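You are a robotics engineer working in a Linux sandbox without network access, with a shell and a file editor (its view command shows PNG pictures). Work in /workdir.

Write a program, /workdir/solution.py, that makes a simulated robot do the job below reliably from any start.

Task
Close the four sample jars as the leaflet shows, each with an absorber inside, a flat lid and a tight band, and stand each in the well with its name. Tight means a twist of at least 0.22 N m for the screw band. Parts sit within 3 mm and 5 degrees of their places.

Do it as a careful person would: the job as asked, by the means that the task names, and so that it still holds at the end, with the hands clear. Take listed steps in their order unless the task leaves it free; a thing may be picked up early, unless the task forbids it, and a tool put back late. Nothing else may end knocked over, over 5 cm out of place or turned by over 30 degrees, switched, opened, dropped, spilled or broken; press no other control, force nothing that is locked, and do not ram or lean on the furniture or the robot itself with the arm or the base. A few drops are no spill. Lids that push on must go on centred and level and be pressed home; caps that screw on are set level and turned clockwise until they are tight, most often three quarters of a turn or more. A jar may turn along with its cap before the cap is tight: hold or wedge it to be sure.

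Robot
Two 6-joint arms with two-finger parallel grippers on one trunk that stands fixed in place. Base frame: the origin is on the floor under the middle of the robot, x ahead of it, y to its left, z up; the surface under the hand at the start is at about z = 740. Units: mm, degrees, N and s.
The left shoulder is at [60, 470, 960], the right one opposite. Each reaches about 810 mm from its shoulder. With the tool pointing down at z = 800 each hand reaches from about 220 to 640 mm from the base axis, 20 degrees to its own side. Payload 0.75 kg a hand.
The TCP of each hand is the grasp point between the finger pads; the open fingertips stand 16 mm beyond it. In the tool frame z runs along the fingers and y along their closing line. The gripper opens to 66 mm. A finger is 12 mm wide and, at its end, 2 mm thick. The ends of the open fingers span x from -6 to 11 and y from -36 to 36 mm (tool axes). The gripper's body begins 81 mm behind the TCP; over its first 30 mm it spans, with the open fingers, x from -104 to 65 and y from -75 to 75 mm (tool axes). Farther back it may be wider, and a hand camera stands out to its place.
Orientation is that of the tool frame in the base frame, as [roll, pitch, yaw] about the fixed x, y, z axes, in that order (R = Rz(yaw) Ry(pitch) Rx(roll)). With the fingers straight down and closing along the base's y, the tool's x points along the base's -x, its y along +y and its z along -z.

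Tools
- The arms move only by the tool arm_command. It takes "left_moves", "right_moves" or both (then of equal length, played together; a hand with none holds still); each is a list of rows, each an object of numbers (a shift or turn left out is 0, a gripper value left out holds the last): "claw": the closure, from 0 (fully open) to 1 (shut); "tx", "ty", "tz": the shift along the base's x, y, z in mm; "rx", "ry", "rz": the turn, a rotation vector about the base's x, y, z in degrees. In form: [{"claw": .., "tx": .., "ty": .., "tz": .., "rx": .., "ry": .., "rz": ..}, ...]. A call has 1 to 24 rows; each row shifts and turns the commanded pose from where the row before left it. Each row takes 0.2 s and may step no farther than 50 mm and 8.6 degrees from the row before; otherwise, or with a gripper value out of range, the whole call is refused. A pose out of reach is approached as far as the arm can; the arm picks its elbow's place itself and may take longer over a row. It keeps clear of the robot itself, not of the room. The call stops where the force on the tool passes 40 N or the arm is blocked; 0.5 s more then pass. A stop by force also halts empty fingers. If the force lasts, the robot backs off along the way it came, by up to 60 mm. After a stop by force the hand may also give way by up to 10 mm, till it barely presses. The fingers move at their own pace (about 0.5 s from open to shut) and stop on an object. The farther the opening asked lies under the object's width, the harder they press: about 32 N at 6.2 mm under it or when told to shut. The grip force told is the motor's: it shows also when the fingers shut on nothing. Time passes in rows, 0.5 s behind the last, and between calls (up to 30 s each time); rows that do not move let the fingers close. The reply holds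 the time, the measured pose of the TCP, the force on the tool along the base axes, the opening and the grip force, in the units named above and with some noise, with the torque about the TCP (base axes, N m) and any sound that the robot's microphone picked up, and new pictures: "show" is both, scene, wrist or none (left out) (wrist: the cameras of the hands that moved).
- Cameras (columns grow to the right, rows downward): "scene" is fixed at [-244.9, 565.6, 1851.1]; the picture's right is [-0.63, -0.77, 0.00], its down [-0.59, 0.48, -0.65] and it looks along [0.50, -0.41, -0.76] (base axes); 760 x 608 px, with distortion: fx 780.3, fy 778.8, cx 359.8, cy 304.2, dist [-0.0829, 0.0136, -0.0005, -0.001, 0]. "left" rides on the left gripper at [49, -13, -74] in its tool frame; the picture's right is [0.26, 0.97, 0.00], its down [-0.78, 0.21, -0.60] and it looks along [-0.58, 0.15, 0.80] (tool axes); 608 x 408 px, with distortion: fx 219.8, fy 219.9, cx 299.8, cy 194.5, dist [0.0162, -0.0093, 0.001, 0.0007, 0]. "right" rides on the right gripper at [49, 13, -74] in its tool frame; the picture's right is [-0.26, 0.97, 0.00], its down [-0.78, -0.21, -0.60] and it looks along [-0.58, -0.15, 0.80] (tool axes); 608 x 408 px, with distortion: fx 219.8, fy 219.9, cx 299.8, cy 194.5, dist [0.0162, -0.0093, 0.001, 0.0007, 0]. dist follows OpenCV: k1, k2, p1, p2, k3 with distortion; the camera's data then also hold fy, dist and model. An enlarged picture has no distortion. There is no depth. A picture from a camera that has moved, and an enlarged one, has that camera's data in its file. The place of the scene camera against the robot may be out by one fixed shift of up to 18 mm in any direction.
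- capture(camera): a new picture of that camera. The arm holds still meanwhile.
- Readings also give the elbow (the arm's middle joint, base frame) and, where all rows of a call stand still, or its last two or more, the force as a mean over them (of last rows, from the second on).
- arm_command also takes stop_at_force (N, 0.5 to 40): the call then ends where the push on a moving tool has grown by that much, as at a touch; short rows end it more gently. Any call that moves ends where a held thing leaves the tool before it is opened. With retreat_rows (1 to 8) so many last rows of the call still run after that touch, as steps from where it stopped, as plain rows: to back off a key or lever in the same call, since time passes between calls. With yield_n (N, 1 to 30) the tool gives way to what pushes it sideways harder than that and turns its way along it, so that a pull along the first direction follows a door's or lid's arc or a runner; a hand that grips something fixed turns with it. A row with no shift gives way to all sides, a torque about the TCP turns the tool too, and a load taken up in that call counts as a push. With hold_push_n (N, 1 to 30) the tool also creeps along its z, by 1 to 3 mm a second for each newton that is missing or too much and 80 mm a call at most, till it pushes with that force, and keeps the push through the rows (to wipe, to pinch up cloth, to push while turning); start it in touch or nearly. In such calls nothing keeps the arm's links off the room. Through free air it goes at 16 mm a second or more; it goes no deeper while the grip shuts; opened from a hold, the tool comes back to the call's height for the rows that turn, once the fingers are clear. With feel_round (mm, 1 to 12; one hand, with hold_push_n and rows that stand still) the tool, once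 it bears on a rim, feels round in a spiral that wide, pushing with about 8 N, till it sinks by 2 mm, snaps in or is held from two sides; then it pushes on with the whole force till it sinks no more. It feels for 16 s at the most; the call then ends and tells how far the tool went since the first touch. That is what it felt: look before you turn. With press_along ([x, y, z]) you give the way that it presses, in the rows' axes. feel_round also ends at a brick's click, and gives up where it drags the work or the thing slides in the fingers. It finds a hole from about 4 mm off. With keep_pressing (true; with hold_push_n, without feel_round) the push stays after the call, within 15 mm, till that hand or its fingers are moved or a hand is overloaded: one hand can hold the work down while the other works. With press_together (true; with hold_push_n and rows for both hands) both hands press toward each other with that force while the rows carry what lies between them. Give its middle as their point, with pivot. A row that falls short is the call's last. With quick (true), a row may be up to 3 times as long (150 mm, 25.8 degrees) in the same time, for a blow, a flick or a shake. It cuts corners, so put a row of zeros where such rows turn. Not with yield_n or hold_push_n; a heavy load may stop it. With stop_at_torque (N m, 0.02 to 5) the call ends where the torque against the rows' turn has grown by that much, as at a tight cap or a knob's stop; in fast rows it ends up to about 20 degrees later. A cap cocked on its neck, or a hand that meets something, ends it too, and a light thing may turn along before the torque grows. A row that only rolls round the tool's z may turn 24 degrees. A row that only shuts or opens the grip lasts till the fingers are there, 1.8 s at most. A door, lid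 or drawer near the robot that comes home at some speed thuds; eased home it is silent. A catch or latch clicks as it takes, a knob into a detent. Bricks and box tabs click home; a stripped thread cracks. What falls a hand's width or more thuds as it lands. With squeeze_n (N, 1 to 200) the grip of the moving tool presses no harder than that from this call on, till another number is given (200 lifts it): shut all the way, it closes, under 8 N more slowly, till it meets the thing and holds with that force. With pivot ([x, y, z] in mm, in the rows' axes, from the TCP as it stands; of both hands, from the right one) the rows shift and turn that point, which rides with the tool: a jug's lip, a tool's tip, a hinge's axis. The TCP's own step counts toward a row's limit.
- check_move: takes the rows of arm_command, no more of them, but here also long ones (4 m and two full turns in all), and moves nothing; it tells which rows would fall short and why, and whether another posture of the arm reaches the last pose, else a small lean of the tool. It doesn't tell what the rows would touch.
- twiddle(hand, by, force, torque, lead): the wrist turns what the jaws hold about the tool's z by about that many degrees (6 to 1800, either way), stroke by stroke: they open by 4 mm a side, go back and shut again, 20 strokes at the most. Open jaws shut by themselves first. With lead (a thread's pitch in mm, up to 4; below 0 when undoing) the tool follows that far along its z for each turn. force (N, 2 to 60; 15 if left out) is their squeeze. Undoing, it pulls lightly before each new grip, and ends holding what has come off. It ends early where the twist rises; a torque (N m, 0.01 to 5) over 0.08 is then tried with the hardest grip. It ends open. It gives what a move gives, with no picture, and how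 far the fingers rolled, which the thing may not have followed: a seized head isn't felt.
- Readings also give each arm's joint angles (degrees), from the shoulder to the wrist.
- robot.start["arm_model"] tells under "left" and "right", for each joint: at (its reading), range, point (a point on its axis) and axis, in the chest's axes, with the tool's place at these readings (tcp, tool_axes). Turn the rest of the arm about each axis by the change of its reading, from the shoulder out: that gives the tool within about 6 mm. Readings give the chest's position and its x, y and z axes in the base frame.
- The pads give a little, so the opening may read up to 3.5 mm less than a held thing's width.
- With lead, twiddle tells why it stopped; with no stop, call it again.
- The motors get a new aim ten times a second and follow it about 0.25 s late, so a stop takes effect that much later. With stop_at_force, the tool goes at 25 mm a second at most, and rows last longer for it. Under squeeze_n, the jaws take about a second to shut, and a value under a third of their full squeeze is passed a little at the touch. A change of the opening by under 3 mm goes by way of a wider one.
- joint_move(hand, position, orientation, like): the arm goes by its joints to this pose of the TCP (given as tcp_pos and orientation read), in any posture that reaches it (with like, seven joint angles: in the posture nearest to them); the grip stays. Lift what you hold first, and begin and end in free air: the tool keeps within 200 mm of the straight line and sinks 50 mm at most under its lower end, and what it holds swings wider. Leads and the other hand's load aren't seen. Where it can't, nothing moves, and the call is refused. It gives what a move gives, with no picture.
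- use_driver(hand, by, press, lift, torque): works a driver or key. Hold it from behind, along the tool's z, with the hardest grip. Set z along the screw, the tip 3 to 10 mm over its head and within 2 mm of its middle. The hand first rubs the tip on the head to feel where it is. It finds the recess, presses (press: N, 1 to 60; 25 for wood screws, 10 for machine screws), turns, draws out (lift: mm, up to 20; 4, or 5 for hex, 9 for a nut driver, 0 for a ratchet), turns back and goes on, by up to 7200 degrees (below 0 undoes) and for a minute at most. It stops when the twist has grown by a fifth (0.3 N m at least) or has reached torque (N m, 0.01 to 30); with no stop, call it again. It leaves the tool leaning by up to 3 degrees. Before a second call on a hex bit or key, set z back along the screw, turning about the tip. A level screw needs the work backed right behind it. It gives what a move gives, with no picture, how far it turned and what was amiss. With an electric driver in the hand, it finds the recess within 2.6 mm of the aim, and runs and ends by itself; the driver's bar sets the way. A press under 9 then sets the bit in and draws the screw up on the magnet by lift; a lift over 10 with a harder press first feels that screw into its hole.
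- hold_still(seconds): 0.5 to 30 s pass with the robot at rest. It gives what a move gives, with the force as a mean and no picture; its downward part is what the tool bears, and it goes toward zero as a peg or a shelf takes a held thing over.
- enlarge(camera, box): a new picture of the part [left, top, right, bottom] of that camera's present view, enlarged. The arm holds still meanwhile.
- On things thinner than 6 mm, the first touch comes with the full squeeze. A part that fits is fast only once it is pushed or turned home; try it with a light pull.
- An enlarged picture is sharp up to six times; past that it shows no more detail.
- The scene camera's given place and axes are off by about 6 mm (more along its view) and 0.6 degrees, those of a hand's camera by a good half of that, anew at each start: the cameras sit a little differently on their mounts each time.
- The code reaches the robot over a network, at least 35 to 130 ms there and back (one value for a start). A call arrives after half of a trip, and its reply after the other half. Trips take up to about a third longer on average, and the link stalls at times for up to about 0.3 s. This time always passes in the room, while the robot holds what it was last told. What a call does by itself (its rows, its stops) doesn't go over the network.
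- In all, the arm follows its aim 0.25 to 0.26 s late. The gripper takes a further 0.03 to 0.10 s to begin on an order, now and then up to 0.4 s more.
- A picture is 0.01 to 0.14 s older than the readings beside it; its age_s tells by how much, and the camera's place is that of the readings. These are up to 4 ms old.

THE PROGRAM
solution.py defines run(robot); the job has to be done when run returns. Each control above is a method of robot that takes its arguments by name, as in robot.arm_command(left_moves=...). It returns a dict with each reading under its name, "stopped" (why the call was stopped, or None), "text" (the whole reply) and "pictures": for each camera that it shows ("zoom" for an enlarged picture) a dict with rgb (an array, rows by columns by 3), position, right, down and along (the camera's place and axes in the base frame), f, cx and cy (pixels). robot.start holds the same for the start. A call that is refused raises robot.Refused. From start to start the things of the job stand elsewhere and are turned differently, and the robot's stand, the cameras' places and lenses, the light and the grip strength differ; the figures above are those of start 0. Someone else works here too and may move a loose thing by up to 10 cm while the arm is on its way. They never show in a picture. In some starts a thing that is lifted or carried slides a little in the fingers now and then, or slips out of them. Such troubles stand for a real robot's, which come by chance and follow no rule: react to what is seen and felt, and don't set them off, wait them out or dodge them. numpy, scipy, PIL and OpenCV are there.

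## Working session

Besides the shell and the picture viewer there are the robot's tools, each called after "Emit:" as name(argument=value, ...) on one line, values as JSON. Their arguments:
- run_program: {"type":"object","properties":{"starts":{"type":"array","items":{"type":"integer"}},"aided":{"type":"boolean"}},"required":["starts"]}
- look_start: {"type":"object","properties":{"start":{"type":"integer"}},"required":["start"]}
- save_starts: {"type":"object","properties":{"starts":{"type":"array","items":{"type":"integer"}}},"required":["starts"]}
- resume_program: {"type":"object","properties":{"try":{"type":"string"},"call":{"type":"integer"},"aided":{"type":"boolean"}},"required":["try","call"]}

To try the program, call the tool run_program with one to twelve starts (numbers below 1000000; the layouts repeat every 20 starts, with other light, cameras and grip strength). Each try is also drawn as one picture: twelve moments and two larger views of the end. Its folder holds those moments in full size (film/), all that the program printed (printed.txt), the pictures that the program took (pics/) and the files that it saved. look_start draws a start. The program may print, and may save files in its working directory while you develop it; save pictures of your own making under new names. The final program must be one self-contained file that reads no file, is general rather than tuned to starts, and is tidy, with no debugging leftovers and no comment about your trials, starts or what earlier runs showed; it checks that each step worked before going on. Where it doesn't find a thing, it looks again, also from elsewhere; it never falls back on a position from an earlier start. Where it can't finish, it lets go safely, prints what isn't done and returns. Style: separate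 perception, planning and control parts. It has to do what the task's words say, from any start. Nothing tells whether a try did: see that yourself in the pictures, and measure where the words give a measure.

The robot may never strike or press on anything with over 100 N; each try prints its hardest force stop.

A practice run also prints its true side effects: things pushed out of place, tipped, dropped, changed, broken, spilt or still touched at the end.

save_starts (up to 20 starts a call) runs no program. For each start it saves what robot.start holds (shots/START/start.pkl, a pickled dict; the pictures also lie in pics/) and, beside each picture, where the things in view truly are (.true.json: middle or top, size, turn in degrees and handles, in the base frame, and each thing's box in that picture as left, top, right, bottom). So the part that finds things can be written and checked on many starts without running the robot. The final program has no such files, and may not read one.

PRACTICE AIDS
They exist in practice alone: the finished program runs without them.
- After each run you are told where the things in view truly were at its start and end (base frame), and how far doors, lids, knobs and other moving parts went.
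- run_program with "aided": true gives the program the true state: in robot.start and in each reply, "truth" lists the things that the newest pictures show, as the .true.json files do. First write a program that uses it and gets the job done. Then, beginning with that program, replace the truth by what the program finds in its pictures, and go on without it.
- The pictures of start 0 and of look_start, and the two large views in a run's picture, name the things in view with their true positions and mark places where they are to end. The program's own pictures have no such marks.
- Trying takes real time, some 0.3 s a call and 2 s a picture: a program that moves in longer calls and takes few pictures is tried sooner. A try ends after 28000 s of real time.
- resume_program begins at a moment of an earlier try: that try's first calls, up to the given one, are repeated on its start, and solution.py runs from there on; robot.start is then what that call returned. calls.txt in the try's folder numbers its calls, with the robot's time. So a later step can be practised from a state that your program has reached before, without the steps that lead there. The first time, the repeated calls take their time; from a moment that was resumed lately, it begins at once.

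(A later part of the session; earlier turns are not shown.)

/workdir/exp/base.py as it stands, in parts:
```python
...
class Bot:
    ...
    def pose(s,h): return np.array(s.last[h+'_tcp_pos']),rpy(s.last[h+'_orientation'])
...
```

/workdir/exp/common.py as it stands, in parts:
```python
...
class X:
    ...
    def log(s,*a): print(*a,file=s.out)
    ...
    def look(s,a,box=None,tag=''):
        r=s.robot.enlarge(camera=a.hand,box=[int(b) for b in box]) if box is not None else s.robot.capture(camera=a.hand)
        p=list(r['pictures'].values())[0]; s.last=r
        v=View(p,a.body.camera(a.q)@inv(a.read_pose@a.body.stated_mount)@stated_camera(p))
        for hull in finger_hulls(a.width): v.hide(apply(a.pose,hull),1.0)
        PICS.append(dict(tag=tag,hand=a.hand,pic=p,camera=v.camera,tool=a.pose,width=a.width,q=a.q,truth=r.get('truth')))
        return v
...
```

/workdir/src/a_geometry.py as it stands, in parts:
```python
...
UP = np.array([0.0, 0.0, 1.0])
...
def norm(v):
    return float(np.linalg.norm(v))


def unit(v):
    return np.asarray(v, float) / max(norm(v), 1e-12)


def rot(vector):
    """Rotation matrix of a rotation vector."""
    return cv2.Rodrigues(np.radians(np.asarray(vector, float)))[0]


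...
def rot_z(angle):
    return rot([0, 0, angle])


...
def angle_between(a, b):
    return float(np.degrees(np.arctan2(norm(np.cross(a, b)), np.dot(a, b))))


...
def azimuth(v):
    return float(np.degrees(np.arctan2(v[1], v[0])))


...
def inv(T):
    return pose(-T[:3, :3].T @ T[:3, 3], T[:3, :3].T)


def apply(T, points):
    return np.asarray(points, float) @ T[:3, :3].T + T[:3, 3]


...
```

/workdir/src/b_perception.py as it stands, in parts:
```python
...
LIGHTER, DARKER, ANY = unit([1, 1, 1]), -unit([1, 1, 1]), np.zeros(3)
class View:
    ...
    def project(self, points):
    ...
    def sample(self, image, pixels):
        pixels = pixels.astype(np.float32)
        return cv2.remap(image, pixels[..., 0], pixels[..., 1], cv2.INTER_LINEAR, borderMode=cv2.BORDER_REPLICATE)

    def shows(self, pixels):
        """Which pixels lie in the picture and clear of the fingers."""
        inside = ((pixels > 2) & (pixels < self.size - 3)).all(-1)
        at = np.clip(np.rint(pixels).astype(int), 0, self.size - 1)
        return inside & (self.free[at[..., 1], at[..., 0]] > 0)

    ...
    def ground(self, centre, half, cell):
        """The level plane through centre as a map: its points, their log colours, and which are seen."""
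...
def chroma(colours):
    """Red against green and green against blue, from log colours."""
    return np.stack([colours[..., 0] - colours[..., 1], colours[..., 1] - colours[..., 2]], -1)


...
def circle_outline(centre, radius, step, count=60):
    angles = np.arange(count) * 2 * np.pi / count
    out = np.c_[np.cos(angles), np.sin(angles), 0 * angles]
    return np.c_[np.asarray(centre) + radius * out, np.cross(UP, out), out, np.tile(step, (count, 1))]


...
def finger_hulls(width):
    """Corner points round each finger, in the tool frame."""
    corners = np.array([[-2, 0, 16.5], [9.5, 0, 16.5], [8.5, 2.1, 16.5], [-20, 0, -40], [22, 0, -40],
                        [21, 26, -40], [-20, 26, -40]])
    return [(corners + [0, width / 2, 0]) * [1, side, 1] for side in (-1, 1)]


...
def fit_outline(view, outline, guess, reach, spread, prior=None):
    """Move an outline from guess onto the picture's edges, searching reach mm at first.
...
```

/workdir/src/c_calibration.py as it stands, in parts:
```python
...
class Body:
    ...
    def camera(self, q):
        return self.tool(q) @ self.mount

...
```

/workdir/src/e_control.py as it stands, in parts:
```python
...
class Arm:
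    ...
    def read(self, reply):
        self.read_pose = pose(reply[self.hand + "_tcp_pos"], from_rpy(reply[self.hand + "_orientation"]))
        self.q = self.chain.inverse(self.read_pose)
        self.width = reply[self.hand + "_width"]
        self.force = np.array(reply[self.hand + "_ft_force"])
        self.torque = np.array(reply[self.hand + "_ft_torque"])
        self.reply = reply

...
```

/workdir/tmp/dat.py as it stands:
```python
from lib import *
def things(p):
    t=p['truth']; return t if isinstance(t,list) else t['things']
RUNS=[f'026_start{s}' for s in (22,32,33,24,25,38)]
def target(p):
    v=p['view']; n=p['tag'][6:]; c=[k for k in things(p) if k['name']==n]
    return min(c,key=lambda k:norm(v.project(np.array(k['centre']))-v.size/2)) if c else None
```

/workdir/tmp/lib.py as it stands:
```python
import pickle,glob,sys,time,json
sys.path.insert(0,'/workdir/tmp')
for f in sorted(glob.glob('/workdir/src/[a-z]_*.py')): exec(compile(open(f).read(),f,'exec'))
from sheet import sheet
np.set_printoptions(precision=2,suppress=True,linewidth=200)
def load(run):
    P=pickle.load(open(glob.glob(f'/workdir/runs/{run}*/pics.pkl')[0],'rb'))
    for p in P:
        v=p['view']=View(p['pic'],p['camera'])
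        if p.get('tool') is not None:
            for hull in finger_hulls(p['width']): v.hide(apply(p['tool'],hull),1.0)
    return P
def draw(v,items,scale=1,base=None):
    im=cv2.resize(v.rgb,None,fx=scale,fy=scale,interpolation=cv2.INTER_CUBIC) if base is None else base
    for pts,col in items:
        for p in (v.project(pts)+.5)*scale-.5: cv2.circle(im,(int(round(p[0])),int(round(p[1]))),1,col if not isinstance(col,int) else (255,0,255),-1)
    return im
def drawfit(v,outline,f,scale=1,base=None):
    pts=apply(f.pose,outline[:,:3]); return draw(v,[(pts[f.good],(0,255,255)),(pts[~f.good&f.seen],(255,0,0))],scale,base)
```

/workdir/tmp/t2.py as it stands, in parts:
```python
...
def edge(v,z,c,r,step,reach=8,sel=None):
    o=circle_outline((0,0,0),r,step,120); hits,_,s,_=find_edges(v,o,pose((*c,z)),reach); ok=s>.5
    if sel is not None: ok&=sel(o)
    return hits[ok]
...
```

View /workdir/tmp/a.png

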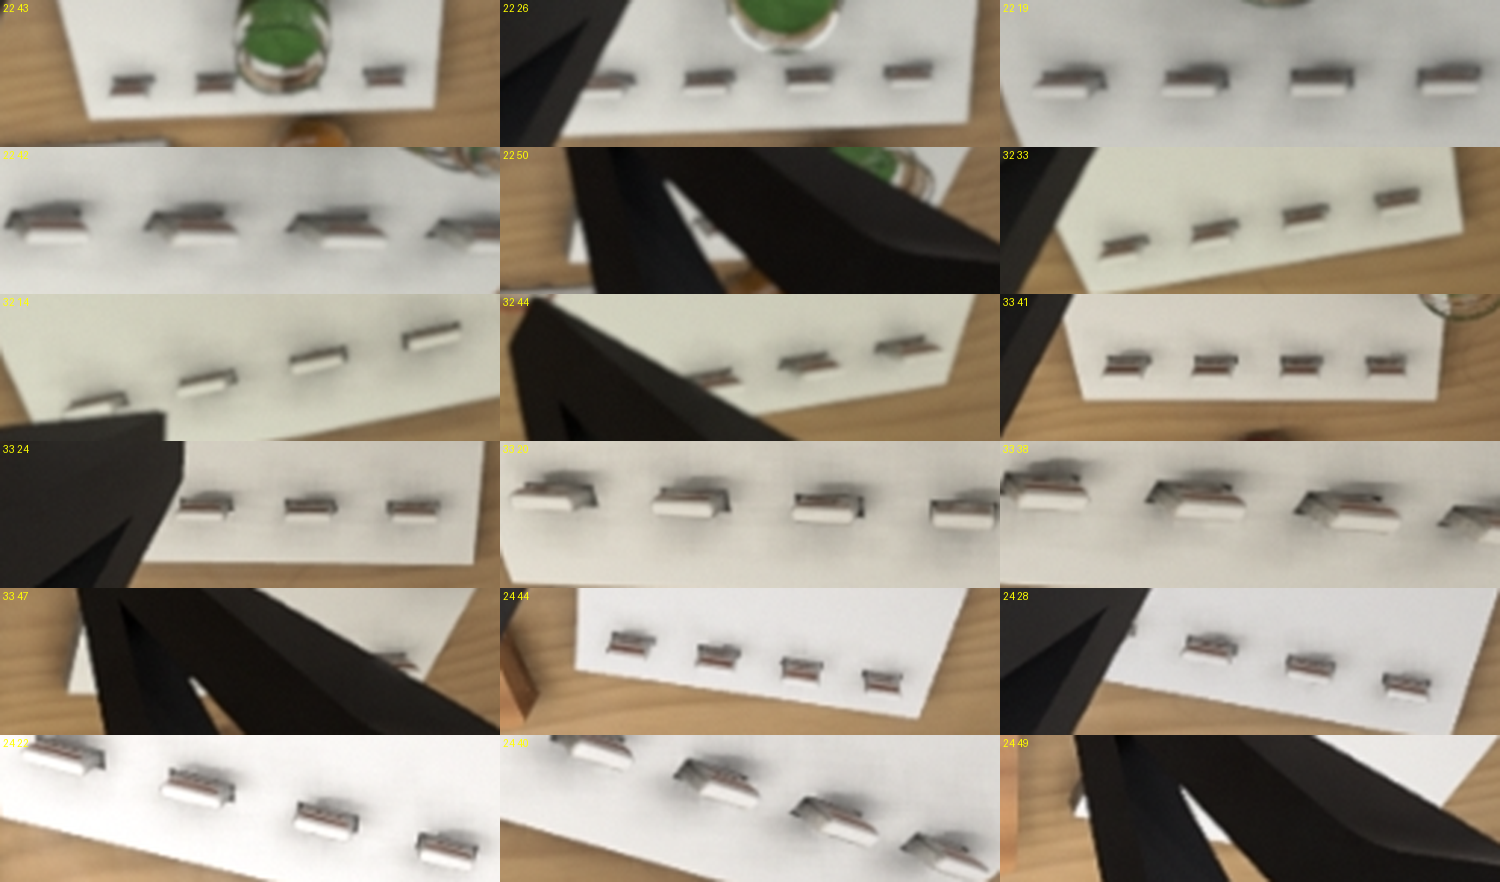

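View /workdir/tmp/b.png

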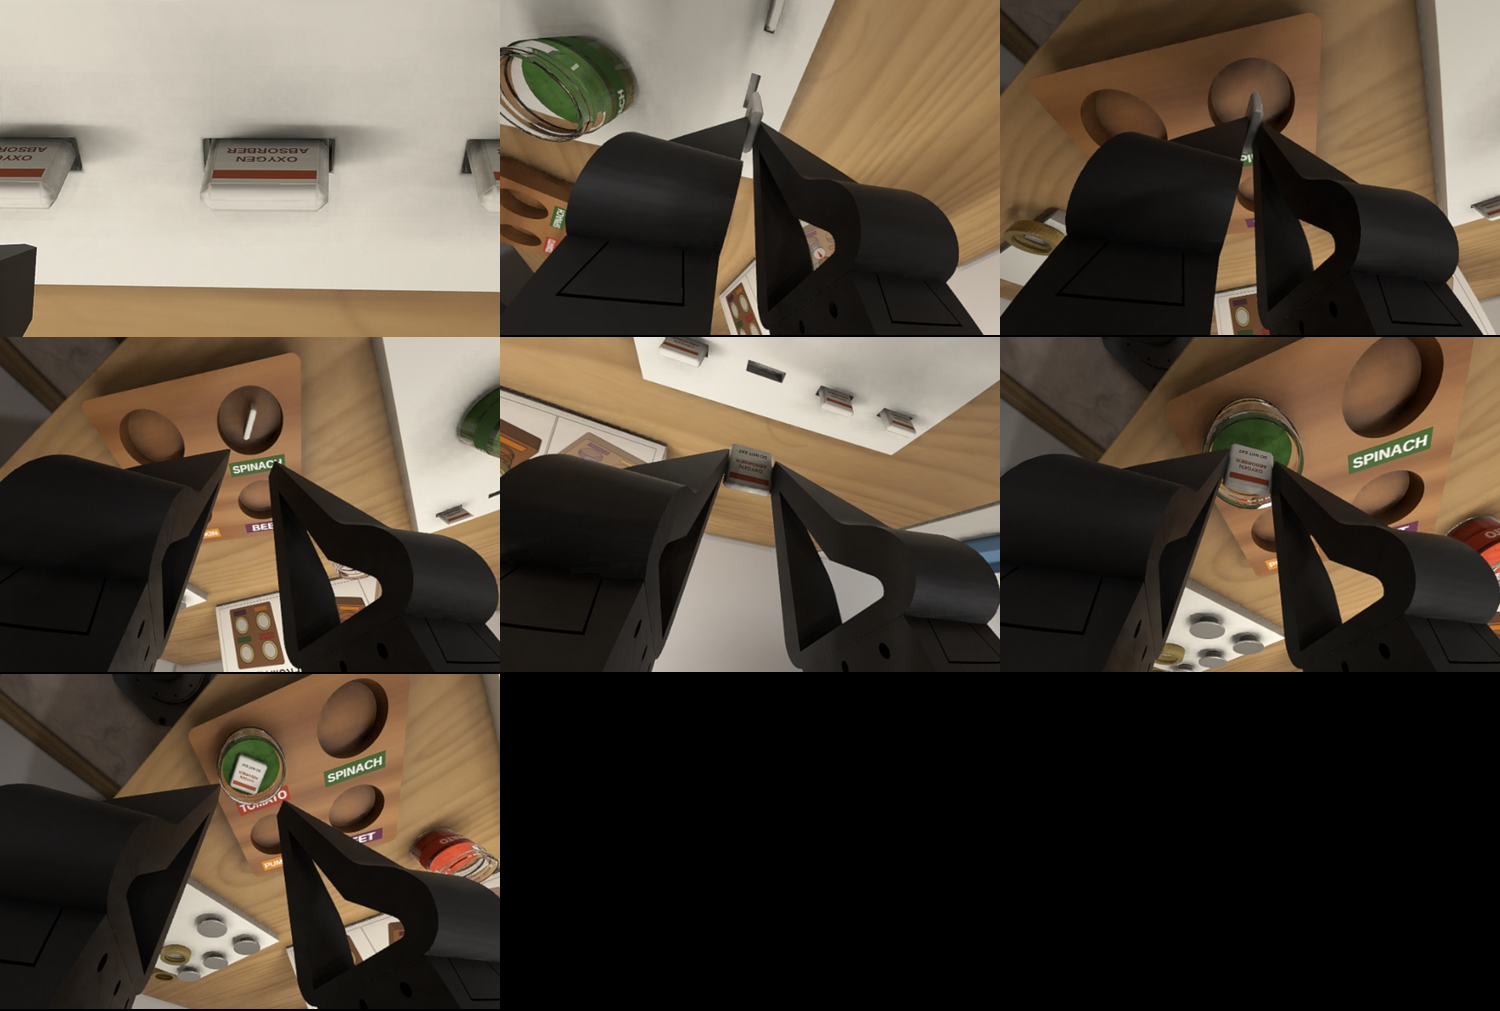

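```bash
cd /workdir; python - <<'E'
s=open('src/b_perception.py').read()
s=s.replace('''    corners = np.array([[-2, 0, 16.5], [9.5, 0, 16.5], [8.5, 2.1, 16.5], [-20, 0, -40], [22, 0, -40],
                        [21, 26, -40], [-20, 26, -40]])
    return [(corners + [0, width / 2, 0]) * [1, side, 1] for side in (-1, 1)]
''','''    blade = [[-2, 0, 16.5], [9.5, 0, 16.5], [8.5, 2.1, 16.5], [-20, 0, -40], [22, 0, -40], [21, 26, -40], [-20, 26, -40]]
    root = [[x, y, z] for x in (-20, 23) for y in (0, 45) for z in (-38, -60)]
    return [(np.add(corners, [0, width / 2, 0])) * [1, side, 1] for side in (-1, 1) for corners in (blade, root)]
''')
open('src/b_perception.py','w').write(s)
E
cat > src/b_things.py <<'E'


# A jar's origin is the middle of its filling's top; a lid's or band's the middle of its top face;
# a sachet's the middle of its stripe, with x out of the printed face. z is up through the thing.
# For each kind: its radius, and how far it reaches below and above its origin.
EXTENT = {"jar": (28.0, 34.3, 23.7), "lid": (26.2, 4.6, 0.0), "band": (29.5, 14.0, 0.0), "sachet": (15.0, 22.0, 6.0)}
JAR_PROFILE = [(25.2, 23.7), (28.0, 8.7), (28.0, -12.0), (28.0, -33.3)]  # radius and height
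BAND_PROFILE = [(28.75, 0.0), (29.3, -13.5)]
FILLING_RADIUS, MOUTH_RADIUS, BAND_HOLE, STRIPE_Z = 24.7, 22.0, 21.6, 768.0
FILLING_TINT = {"tomato": (0.82, 0.35), "spinach": (-0.34, 0.63), "pumpkin": (0.36, 0.9), "beet": (0.72, -0.46)}
BAND_TINT, WOOD_TINT, WHITE_TINT = (0.12, 0.37), (0.22, 0.35), (0.02, 0.05)


class Thing:
    """A jar, lid, band or sachet where it was seen. Only jars have a name."""

    def __init__(self, kind, T, name=None, quality=0.0):
        self.kind, self.pose, self.name, self.quality = kind, T, name, quality
        self.position, self.axis = T[:3, 3], T[:3, 2]
        self.radius, self.below, self.above = EXTENT[kind]
        self.tilt = angle_between(self.axis, UP)
        self.top = self.position[2] + self.above + self.radius * np.sin(np.radians(self.tilt))

    def at(self, T):
        return Thing(self.kind, T, self.name, self.quality)

    def apart(self, point):
        return norm((self.position - point)[:2])


def ray_radius(outline, eye, z):
    """How far from the axis the lines of sight to an outline's points pass the height z."""
    points = outline[:, :3]
    return np.linalg.norm((points + (eye - points) * (z - points[:, 2:]) / (eye[2] - points[:, 2:]))[:, :2], axis=1)


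def silhouette(profile, eye):
    """The parts of a stack of circles that form its outer contour as seen from eye."""
    parts = []
    for radius, z in profile:
        circle = circle_outline((0, 0, z), radius, ANY, 90)
        parts.append(circle[np.all([ray_radius(circle, eye, h) > r + 0.15 for r, h in profile if h != z], 0)])
    return parts


def thing_outline(thing, view):
    eye = apply(inv(thing.pose), view.camera[:3, 3])
    if thing.kind == "lid":
        return circle_outline((0, 0, 0), 26.15, ANY, 90)
    if thing.kind == "band":
        return np.vstack([circle_outline((0, 0, 0), r, ANY, 90) for r in (BAND_HOLE, BAND_PROFILE[0][0])]
                         + silhouette(BAND_PROFILE, eye)[1:])
    red, blue = np.subtract(FILLING_TINT[thing.name], (0.12, 0.2)) * [1, -1]
    filling = circle_outline((0, 0, 0), FILLING_RADIUS, unit((red + blue) / 3 - np.array([red, 0, blue])), 120)
    clear = (ray_radius(filling, eye, 23.7) < MOUTH_RADIUS) & (ray_radius(filling, eye, 13.0) < MOUTH_RADIUS + 0.5)
    return np.vstack(silhouette(JAR_PROFILE, eye) + [filling[clear]])


def fit_thing(view, guess, reach, shift, tilt):
    """A round thing moved from guess onto the picture; it may be shift mm and tilt degrees off."""
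    thing, spread = guess, np.r_[np.broadcast_to(shift, 3), tilt, tilt, 0.01]
    for reach in (reach, max(1.0, reach / 3)):
        fit = fit_outline(view, thing_outline(thing, view), thing.pose, reach, spread, guess.pose)
        thing = thing.at(fit.pose)
    thing.quality = fit.count / max(fit.seen.sum(), 0.6 * len(fit.seen))
    return thing


def fit_any_tilt(view, guess):
    """The same for a thing that may lie level or lean any way."""
    best = fit_thing(view, guess, 5.0, 12.0, 0.5)
    best.quality += 0.05
    for turn in range(0, 360, 60):
        if best.quality < 0.92:
            leaning = guess.at(pose(guess.position, rot(rot_z(turn) @ [22.0, 0, 0])))
            best = max(best, fit_thing(view, leaning, 4.0, 12.0, 10.0), key=lambda thing: thing.quality)
    return best


def like(colours, tint, within):
    """Where log colours have about this tint and are not black."""
    return (np.linalg.norm(chroma(colours) - tint, axis=-1) < within) & (colours.max(-1) > np.log(45))


def is_white(colours):
    return (colours[..., 0] - colours[..., 2] < 0.3) & like(colours, WHITE_TINT, 0.3) & (colours.min(-1) > np.log(80))


def ring_kernel(inner, outer, cell):
    steps = np.arange(-int(outer / cell) - 1, int(outer / cell) + 2) * cell
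    spots = steps[None] + 1j * steps[:, None]
    ring = (np.abs(spots) >= inner) & (np.abs(spots) <= outer)
    return (ring / ring.sum()).astype(np.float32), np.angle(spots)


def share(mask, inner, outer, cell):
    """For each cell of a map, the share of a ring round it that lies in mask."""
    return cv2.filter2D(mask.astype(np.float32), -1, ring_kernel(inner, outer, cell)[0], borderType=cv2.BORDER_CONSTANT)


def roundness(colours, seen, radius, cell):
    """For each cell of a map, how much of a circle round it runs along an edge."""
    channels = np.dstack([colours.mean(2), 2 * chroma(colours)])
    field = ((cv2.Sobel(channels, -1, 1, 0) + 1j * cv2.Sobel(channels, -1, 0, 1)) ** 2).sum(2)
    field *= cv2.erode(seen.astype(np.uint8), np.ones((3, 3))) / (np.abs(field) + (0.15 * cell) ** 2)
    ring, angle = ring_kernel(radius - 1.2, radius + 1.2, cell)
    return sum(cv2.filter2D(part.astype(np.float32), -1, ring * wave(2 * angle), borderType=cv2.BORDER_CONSTANT)
               for part, wave in ((field.real, np.cos), (field.imag, np.sin)))


def peaks(score, points, least, most):
    """The points of a map where score peaks above least, best first."""
    found, score = [], score.copy()
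    while len(found) < most and score.max() > least:
        found.append(points.reshape(-1, 3)[score.argmax()])
        score[np.linalg.norm(points - found[-1], axis=2) < 30] = 0
    return found


def map_around(view, centre, radius):
    """A level map for things within radius of centre: cell, points, colours, seen, and where to look."""
    cell = 1.5 if radius > 100 else 1.0
    points, colours, seen = view.ground(centre, radius + 32, cell)
    return cell, points, colours, seen, np.linalg.norm(points - centre, axis=2) < radius


def spot_jars(view, centre, radius):
    """Rough places of the jars near centre, from the colour of their fillings."""
    cell, points, colours, seen, near = map_around(view, centre, radius)
    found = []
    for name, tint in FILLING_TINT.items():
        mask = like(colours, tint, 0.27) & seen
        score = (share(mask, 0, 15, cell) + share(mask, 0, 27, cell)) / 2 * near
        found += [Thing("jar", pose(point), name, score.max()) for point in peaks(score, points, 0.5, 1)]
    return found


def find_jars(view, centre, radius):
    eye, found = view.camera[:3, 3], []
    for spot in spot_jars(view, centre, radius):
        guesses = [spot.at(pose(eye + (spot.position - eye) * (centre[2] + rise - eye[2]) / (centre[2] - eye[2])))
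                   for rise in (-7, 7)]
        found.append(max((fit_any_tilt(view, guess) for guess in guesses), key=lambda jar: jar.quality))
    return [jar for jar in found if jar.quality > 0.6]


def tinted(view, thing, radius, tint, within):
    """Whether the top of a thing, at this radius, has about this tint."""
    pixels = view.project(apply(thing.pose, circle_outline((0, 0, 0), radius, ANY, 24)[:, :3]))
    pixels = pixels[view.shows(pixels)]
    return len(pixels) > 0 and like(view.sample(view.log, pixels[None]), tint, within).mean() > 0.6


def find_lids(view, centre, radius):
    cell, points, colours, seen, near = map_around(view, centre, radius)
    score = roundness(colours, seen, 26.0, cell) * share(like(colours, WHITE_TINT, 0.2), 0, 20, cell) * near
    found = [fit_thing(view, Thing("lid", pose(point)), 4.0, 12.0, 0.5) for point in peaks(score, points, 0.25, 6)]
    return [lid for lid in found if lid.quality > 0.7 and tinted(view, lid, 22.5, WHITE_TINT, 0.2)]


def find_bands(view, centre, radius):
    cell, points, colours, seen, near = map_around(view, centre, radius)
    score = roundness(colours, seen, 21.6, cell) + roundness(colours, seen, 28.75, cell)
    score *= share(like(colours, BAND_TINT, 0.2), 23, 27, cell) * near / 2
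    found = [fit_any_tilt(view, Thing("band", pose(point))) for point in peaks(score, points, 0.16, 6)]
    return [band for band in found if band.quality > 0.62 and tinted(view, band, 25.2, BAND_TINT, 0.22)]


def blobs(mask, points):
    """Each patch of a map's mask as its middle, its long direction, its length and its width."""
    count, labels, stats, _ = cv2.connectedComponentsWithStats(mask.astype(np.uint8))
    for label in range(1, count):
        if stats[label, cv2.CC_STAT_AREA] >= 10:
            patch = points[labels == label]
            spread, axes = np.linalg.eigh(np.cov(patch[:, :2].T))
            yield patch.mean(0), np.r_[axes[:, 1], 0], *np.sqrt(12 * np.abs(spread[::-1]))


def sachet_at(view, middle, along):
    facing = np.cross(UP, along)
    return Thing("sachet", pose(middle, rot_z(azimuth(facing * np.sign(facing @ (view.camera[:3, 3] - middle))))))


def spot_sachets(view, centre, radius):
    """Rough places of the sachets near centre, from the dark marks that they make on their board."""
    cell, points, colours, seen, near = map_around(view, centre, radius)
    light = colours.mean(2)
    dark = cv2.morphologyEx(light, cv2.MORPH_BLACKHAT, np.ones((int(15 / cell),) * 2)) > 0.3
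    dark &= (share(is_white(colours) & seen, 20, 26, cell) > 0.6) & seen & near
    return [sachet_at(view, middle, along) for middle, along, length, width in blobs(dark, points)
            if 20 < length < 42 and width < 18]


def find_sachets(view, centre, radius):
    """Upright sachets near centre, by the red stripe on their white face."""
    points, colours, seen = view.ground(np.r_[centre[:2], STRIPE_Z], radius + 14, 0.4)
    red = cv2.morphologyEx(((chroma(colours)[..., 0] > 0.4) & seen).astype(np.uint8), cv2.MORPH_OPEN, np.ones((2, 2)))
    return [sachet_at(view, middle, along) for middle, along, length, width in blobs(red, points)
            if 18 < length < 27 and width < 7]
E
cat > tmp/det.py <<'E'
from dat import *
import collections
def truths(P):
    d={}
    for p in P:
        for k in things(p): d[tuple(k['centre'])]=k
    return list(d.values())
def top(k): return np.array(k['centre'])+[0,0,{'jar':5.3,'band':7,'lid':2.3,'sachet':8}[k['name'].split()[-1]]]
if __name__=='__main__':
  for r in sys.argv[1:] or RUNS:
    P=load(r); S=[p for p in P if p['tag']=='survey']; TR=[k for k in truths(S) if 'holder' not in k['name'] and 'board' not in k['name']]
    H=pickle.load(open(glob.glob(f'/workdir/runs/{r}/cal.pkl')[0],'rb'))[1]
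    hits=collections.defaultdict(list); false=[]; t0=time.time()
    for i,p in enumerate(S):
        v=p['view']; c=v.camera[:3,3]+[40,0,0]
        for f,z in((spot_jars,781),(find_lids,768),(find_bands,762),(spot_sachets,760)):
            for t in f(v,np.r_[c[:2],z],300):
                m=[j for j,k in enumerate(TR) if k['name'].endswith(t.kind) and (t.name is None or t.name in k['name']) and t.apart(top(k))<25]
                if m: hits[m[0]].append((round(t.quality,2),round(t.apart(top(TR[m[0]]))),round(t.position[2]-top(TR[m[0]])[2]),round(t.tilt)))
                else: false.append((i,t.kind,t.name,t.position.round().tolist(),round(float(t.quality),2),'H' if np.abs(apply(inv(H),t.position)[:2]).max()<95 else ''))
    print(r,round(time.time()-t0,1),'s')
    for j,k in sorted(enumerate(TR),key=lambda a:a[1]['name']):
        if len(hits[j])<2 or 'band' in k['name']: print('  ',k['name'],k['centre'],k['tilt'],[tuple(map(float,h)) for h in hits[j]])
    print('  false',false)
E
cd tmp; python det.py | sed 's/\.0,/,/g; s/\.0)/)/g; s/\.0]/]/g'
```

```text
026_start22 9.4 s
   flat lid [492, -154, 766] 0 [(1, 5, 3, 0)]
   screw band [395, -115, 762] 0 [(1.02, 6, 0, 0)]
   screw band [454, -378, 762] 0 [(0.91, 9, -6, 30), (0.88, 9, -1, 0)]
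   screw band [308, -263, 747] 0 [(0.99, 8, -2, 0)]
   screw band [502, -252, 762] 0 [(0.84, 12, -8, 0), (0.93, 9, -1, 0), (0.81, 8, -2, 14)]
   tomato jar [461, 210, 776] 21 [(0.7699999809265137, 12, 0, 0)]
  false [(0, 'sachet', None, [510, 370, 760], 0, ''), (0, 'sachet', None, [261, 444, 760], 0, ''), (1, 'band', None, [684, 392, 769], 0.67, ''), (1, 'sachet', None, [524, 355, 760], 0, ''), (1, 'sachet', None, [503, 370, 760], 0, ''), (2, 'band', None, [667, 392, 781], 0.78, ''), (3, 'band', None, [816, 124, 759], 0.66, ''), (3, 'band', None, [746, 74, 755], 0.66, ''), (3, 'band', None, [798, 48, 758], 0.72, ''), (3, 'sachet', None, [570, -137, 760], 0, ''), (3, 'sachet', None, [737, 284, 760], 0, ''), (4, 'band', None, [428, 19, 756], 0.78, 'H'), (4, 'band', None, [426, 113, 756], 0.7, 'H'), (4, 'band', None, [503, 114, 771], 0.63, 'H'), (4, 'band', None, [506, 26, 771], 0.64, 'H'), (4, 'sachet', None, [261, 222, 760], 0, ''), (5, 'sachet', None, [576, -339, 760], 0, ''), (5, 'sachet', None, [574, -250, 760], 0, ''), (6, 'sachet', None, [572, -253, 760], 0, ''), (6, 'sachet', None, [474, -162, 760], 0, ''), (6, 'sachet', None, [574, -169, 760], 0, '')]
026_start32 8.9 s
   flat lid [401, -173, 766] 0 []
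   pumpkin jar [240, 58, 769] 0 [(0.7699999809265137, 9, 7, 0)]
   screw band [409, -243, 762] 0 [(0.89, 13, -15, 23), (0.99, 8, -5, 0)]
   screw band [291, -303, 762] 0 [(0.99, 7, -1, 0)]
   screw band [428, -373, 762] 0 [(0.81, 11, -12, 14), (0.88, 7, 1, 0)]
   small absorber sachet [502, 258, 760] 90 [(0, 5, -8, 0)]
  false [(0, 'jar', 'pumpkin', [243, 108, 781], 0.57, ''), (0, 'sachet', None, [303, 230, 760], 0, ''), (0, 'sachet', None, [288, 344, 760], 0, ''), (1, 'band', None, [396, 151, 762], 0.66, ''), (3, 'band', None, [705, 8, 750], 0.68, ''), (3, 'sachet', None, [646, -108, 760], 0, ''), (3, 'sachet', None, [723, 0, 760], 0, ''), (3, 'sachet', None, [642, 187, 760], 0, ''), (4, 'lid', None, [307, 354, 780], 0.76, ''), (4, 'band', None, [366, 83, 760], 0.8, 'H'), (4, 'band', None, [372, -10, 758], 0.77, 'H'), (4, 'sachet', None, [301, 303, 760], 0, ''), (5, 'band', None, [597, -340, 754], 0.79, ''), (5, 'sachet', None, [450, -362, 760], 0, ''), (5, 'sachet', None, [490, -352, 760], 0, ''), (5, 'sachet', None, [311, -294, 760], 0, ''), (5, 'sachet', None, [429, -232, 760], 0, ''), (6, 'band', None, [593, -337, 756], 0.97, ''), (6, 'sachet', None, [449, -362, 760], 0, ''), (6, 'sachet', None, [489, -356, 760], 0, ''), (6, 'sachet', None, [403, -264, 760], 0, ''), (6, 'sachet', None, [395, -189, 760], 0, ''), (6, 'sachet', None, [477, -178, 760], 0, ''), (6, 'sachet', None, [720, -140, 760], 0, ''), (7, 'band', None, [596, -337, 749], 0.85, ''), (7, 'sachet', None, [624, -69, 760], 0, '')]
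026_start33 9.4 s
   beet jar [308, 196, 776] 22 [(0.8600000143051147, 5, 0, 0)]
   screw band [393, -149, 762] 0 [(1.01, 1, -1, 0)]
   screw band [354, -47, 747] 0 [(1.01, 1, -3, 0), (0.78, 4, 7, 0)]
   screw band [348, -364, 757] 22 [(0.92, 2, -6, 19), (0.64, 2, 1, 24)]
  false [(0, 'jar', 'tomato', [611, 332, 781], 0.62, ''), (0, 'band', None, [468, 454, 780], 0.86, ''), (0, 'band', None, [306, 159, 759], 0.65, ''), (1, 'sachet', None, [451, 428, 760], 0, ''), (1, 'sachet', None, [461, 435, 760], 0, ''), (3, 'band', None, [796, 27, 761], 0.72, ''), (4, 'band', None, [518, -14, 757], 0.63, 'H'), (4, 'band', None, [600, -6, 761], 0.64, 'H'), (4, 'sachet', None, [257, 205, 760], 0, ''), (4, 'sachet', None, [396, 305, 760], 0, ''), (5, 'band', None, [446, -286, 764], 1.02, ''), (5, 'sachet', None, [566, -366, 760], 0, ''), (5, 'sachet', None, [560, -195, 760], 0, ''), (6, 'band', None, [445, -285, 768], 0.99, ''), (6, 'sachet', None, [427, -310, 760], 0, ''), (6, 'sachet', None, [563, -200, 760], 0, '')]
026_start24 8.2 s
   beet jar [345, 254, 778] 31 [(0.9100000262260437, 7, -2, 0)]
   flat lid [434, -117, 766] 0 [(0.87, 6, -7, 0)]
   pumpkin jar [453, 218, 776] 20 [(0.7699999809265137, 22, 0, 0)]
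   screw band [666, -288, 747] 0 [(1.03, 7, -8, 0), (1.03, 6, -5, 0)]
   screw band [384, 59, 747] 0 [(0.96, 2, -4, 0)]
   screw band [442, -286, 762] 0 [(0.83, 5, -3, 26), (1, 4, 1, 0)]
  false [(0, 'sachet', None, [430, 338, 760], 0, ''), (1, 'band', None, [451, 183, 758], 0.67, ''), (3, 'band', None, [783, 70, 761], 0.65, ''), (3, 'sachet', None, [738, -14, 760], 0, ''), (4, 'band', None, [506, 123, 756], 0.7, 'H'), (4, 'band', None, [523, 30, 761], 0.68, 'H'), (4, 'sachet', None, [254, 223, 760], 0, ''), (4, 'sachet', None, [435, 329, 760], 0, ''), (5, 'lid', None, [444, -283, 755], 0.76, ''), (5, 'band', None, [420, -401, 749], 1.01, ''), (5, 'sachet', None, [516, -127, 760], 0, ''), (6, 'band', None, [419, -402, 749], 1.02, ''), (6, 'sachet', None, [426, -308, 760], 0, ''), (6, 'sachet', None, [454, -275, 760], 0, ''), (6, 'sachet', None, [514, -208, 760], 0, ''), (7, 'sachet', None, [538, -306, 760], 0, ''), (7, 'sachet', None, [535, -218, 760], 0, '')]
026_start25 7.0 s
   beet jar [365, 442, 784] 0 [(0.8299999833106995, 2, -8, 0)]
   screw band [394, -409, 747] 0 [(1, 8, -2, 0), (0.97, 7, -3, 0)]
   screw band [342, -16, 747] 0 [(1.02, 6, -6, 0), (0.89, 5, 2, 0)]
   screw band [309, -214, 747] 0 [(0.93, 6, -6, 0), (0.94, 7, -3, 0)]
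   spinach jar [338, 223, 769] 0 []
  false [(0, 'jar', 'pumpkin', [622, 415, 781], 0.59, ''), (1, 'band', None, [398, 237, 768], 0.72, ''), (1, 'band', None, [672, 419, 756], 0.76, ''), (1, 'sachet', None, [393, 274, 760], 0, ''), (1, 'sachet', None, [388, 445, 760], 0, ''), (2, 'band', None, [655, 418, 777], 0.82, ''), (3, 'jar', 'pumpkin', [637, 383, 781], 0.67, ''), (3, 'band', None, [575, 119, 775], 0.69, 'H'), (3, 'band', None, [802, 33, 758], 0.65, ''), (4, 'band', None, [498, 107, 755], 0.73, 'H'), (4, 'sachet', None, [258, 224, 760], 0, ''), (5, 'sachet', None, [560, -318, 760], 0, ''), (5, 'sachet', None, [476, -151, 760], 0, ''), (5, 'sachet', None, [561, -143, 760], 0, ''), (5, 'sachet', None, [232, -28, 760], 0, ''), (6, 'band', None, [403, -108, 768], 1.01, ''), (6, 'sachet', None, [559, -322, 760], 0, ''), (6, 'sachet', None, [471, -147, 760], 0, '')]
026_start38 6.5 s
   flat lid [488, -394, 766] 0 [(0.92, 1, 0, 0)]
   screw band [345, -157, 762] 0 [(1, 4, -6, 0), (1.02, 1, -1, 0)]
   screw band [299, -268, 762] 0 [(1.03, 1, -3, 0)]
   screw band [289, -382, 762] 0 [(0.93, 2, -4, 0)]
   small absorber sachet [518, 312, 760] 90 [(0, 2, -8, 0)]
  false [(0, 'band', None, [319, 113, 769], 0.72, ''), (1, 'sachet', None, [419, 373, 760], 0, ''), (3, 'band', None, [772, 1, 761], 0.74, ''), (3, 'band', None, [732, 32, 754], 0.71, ''), (3, 'sachet', None, [653, -134, 760], 0, ''), (3, 'sachet', None, [766, 111, 760], 0, ''), (4, 'band', None, [443, 61, 757], 0.66, 'H'), (4, 'sachet', None, [377, 344, 760], 0, ''), (5, 'band', None, [404, -269, 763], 1.02, ''), (5, 'band', None, [336, 6, 764], 0.72, ''), (5, 'sachet', None, [301, -375, 760], 0, ''), (5, 'sachet', None, [312, -262, 760], 0, ''), (6, 'band', None, [403, -269, 769], 1.03, '')]
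```

```bash
cd /workdir/tmp; cat > det2.py <<'E'
from det import *
for r in RUNS:
    P=load(r); H=pickle.load(open(glob.glob(f'/workdir/runs/{r}/cal.pkl')[0],'rb'))[1]; Ht=[k for p in P for k in things(p) if 'holder' in k['name']][0]; off=H[:3,3]-np.r_[Ht['centre'][:2],766]
    for p in P:
        if not p['tag'].startswith('close') or 'sachet' in p['tag']: continue
        k=target(p); kind=p['tag'].split()[-1]
        if k is None: continue
        v=p['view']; c=top(k)+off; t0=time.time()
        F={'jar':find_jars,'lid':find_lids,'band':find_bands}[kind](v,np.r_[c[:2]+[5,-5],{'jar':781,'lid':768,'band':762}[kind]],40)
        print(r[-2:],k['name'],k['tilt'],[(t.name or '',round(float(t.quality),2),(t.position-c).round(1).tolist(),round(t.tilt,1),round(azimuth(t.axis))) for t in F],round(time.time()-t0,1))
E
python det2.py
```

```text
22 tomato jar 21 [] 0.4
22 beet jar 0 [] 0.4
22 spinach jar 0 [('spinach', 0.96, [-3.3, 1.7, -1.1], 0.6, 152)] 0.2
22 pumpkin jar 0 [('pumpkin', 0.96, [-4.0, 1.5, 1.9], 3.1, 54)] 0.4
22 screw band 0 [('', 0.69, [4.6, 0.2, 0.1], 9.1, -151)] 0.2
22 screw band 0 [('', 0.72, [2.8, 1.4, -0.1], 10.9, 69)] 0.2
22 flat lid 0 [('', 0.91, [2.4, 0.7, -0.6], 0.1, 147)] 0.0
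22 screw band 0 [('', 0.8, [1.6, -1.5, 0.7], 5.4, -126)] 0.2
32 pumpkin jar 0 [('pumpkin', 0.67, [1.2, 2.4, -3.5], 5.5, 88)] 0.4
32 tomato jar 21 [('tomato', 0.84, [0.8, -1.3, -1.5], 19.7, -82)] 0.4
32 beet jar 0 [('beet', 1.05, [-0.2, 0.8, -0.4], 0.6, 82)] 0.3
32 spinach jar 0 [('spinach', 1.05, [-0.5, 0.3, -1.0], 0.3, 67)] 0.2
32 screw band 0 [('', 0.79, [4.0, -0.8, 2.4], 7.7, -163)] 0.2
32 screw band 0 [('', 0.77, [3.1, -1.6, 0.8], 9.2, -163)] 0.2
32 flat lid 0 [('', 1.0, [3.1, 0.4, 1.1], 0.0, 24)] 0.0
32 screw band 0 [('', 0.81, [2.2, -0.2, 1.2], 8.5, -166)] 0.2
32 flat lid 0 [('', 0.77, [2.8, 0.5, 1.2], 0.0, -31)] 0.0
33 beet jar 22 [('beet', 0.63, [-6.5, -6.6, -3.9], 16.6, 29)] 0.4
33 tomato jar 0 [('tomato', 0.92, [-3.3, 1.2, 0.8], 13.1, 48)] 0.3
33 pumpkin jar 0 [('pumpkin', 1.05, [-3.4, -1.2, -0.1], 0.2, 139)] 0.3
33 spinach jar 0 [('spinach', 0.96, [-5.0, -0.4, -1.8], 0.5, 139)] 0.3
33 screw band 22 [('', 0.85, [2.9, -2.5, -0.5], 23.4, -176)] 0.2
33 flat lid 0 [('', 0.97, [3.8, 0.8, -2.4], 0.0, -79)] 0.0
33 flat lid 0 [('', 0.93, [2.4, 0.7, -2.0], 0.1, -83)] 0.0
33 screw band 0 [('', 0.89, [2.0, -3.4, -2.5], 0.1, -163)] 0.2
33 screw band 0 [('', 1.01, [1.4, -2.9, -1.2], 0.1, 177)] 0.1
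24 pumpkin jar 20 [] 0.4
24 beet jar 31 [] 0.4
24 tomato jar 0 [('tomato', 1.04, [-4.1, -0.5, 0.5], 0.2, -170)] 0.3
24 spinach jar 20 [('spinach', 0.96, [-6.5, 1.2, 0.6], 19.4, 78)] 0.3
24 screw band 0 [('', 0.94, [1.6, -0.0, -1.1], 0.2, 137)] 0.1
24 screw band 0 [('', 0.91, [0.9, -1.8, -2.0], 0.1, -149)] 0.2
24 flat lid 0 [('', 0.89, [0.7, -0.9, -1.6], 0.1, -46)] 0.0
24 flat lid 0 [('', 0.97, [0.0, -0.5, -1.8], 0.1, -19)] 0.0
24 screw band 0 [('', 0.96, [-0.3, -1.1, -0.6], 0.0, 105)] 0.1
25 tomato jar 0 [('tomato', 0.88, [-0.8, -0.3, 2.3], 15.3, -103)] 0.4
25 spinach jar 0 [] 0.4
25 pumpkin jar 0 [('pumpkin', 0.95, [-5.3, 0.6, -0.8], 1.3, 45)] 0.4
25 beet jar 0 [('beet', 0.94, [-5.5, -1.4, -2.3], 0.4, 115)] 0.2
25 screw band 0 [('', 0.86, [2.2, -1.6, 0.2], 0.1, -124)] 0.2
25 flat lid 0 [('', 1.0, [1.2, -1.4, -0.6], 0.1, -45)] 0.0
25 screw band 0 [('', 0.85, [0.8, -1.5, -0.8], 1.1, 42)] 0.2
25 flat lid 0 [('', 1.0, [0.9, -1.0, -0.8], 0.1, -58)] 0.0
25 screw band 0 [('', 0.93, [-0.3, -1.1, -0.7], 0.1, -140)] 0.1
38 pumpkin jar 0 [('pumpkin', 0.77, [-1.5, 0.5, -5.0], 0.4, 7)] 0.4
38 spinach jar 22 [('spinach', 0.78, [0.9, -6.6, -7.0], 0.2, -48)] 0.4
38 beet jar 0 [('beet', 1.0, [0.8, 1.9, -2.7], 0.4, 117)] 0.2
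38 tomato jar 0 [('tomato', 0.85, [1.1, 0.7, 1.4], 4.0, -42)] 0.5
38 screw band 0 [('', 0.88, [-1.5, 1.4, -0.7], 3.5, -91)] 0.2
38 flat lid 0 [('', 0.84, [-1.2, 0.5, -0.7], 0.0, 22)] 0.0
38 screw band 0 [('', 0.84, [-1.0, 1.0, -1.6], 0.0, -128)] 0.2
38 flat lid 0 [('', 0.84, [-1.0, 0.5, -2.1], 0.0, -106)] 0.0
38 screw band 0 [('', 0.83, [-0.4, 0.4, -1.4], 0.2, -119)] 0.2
```

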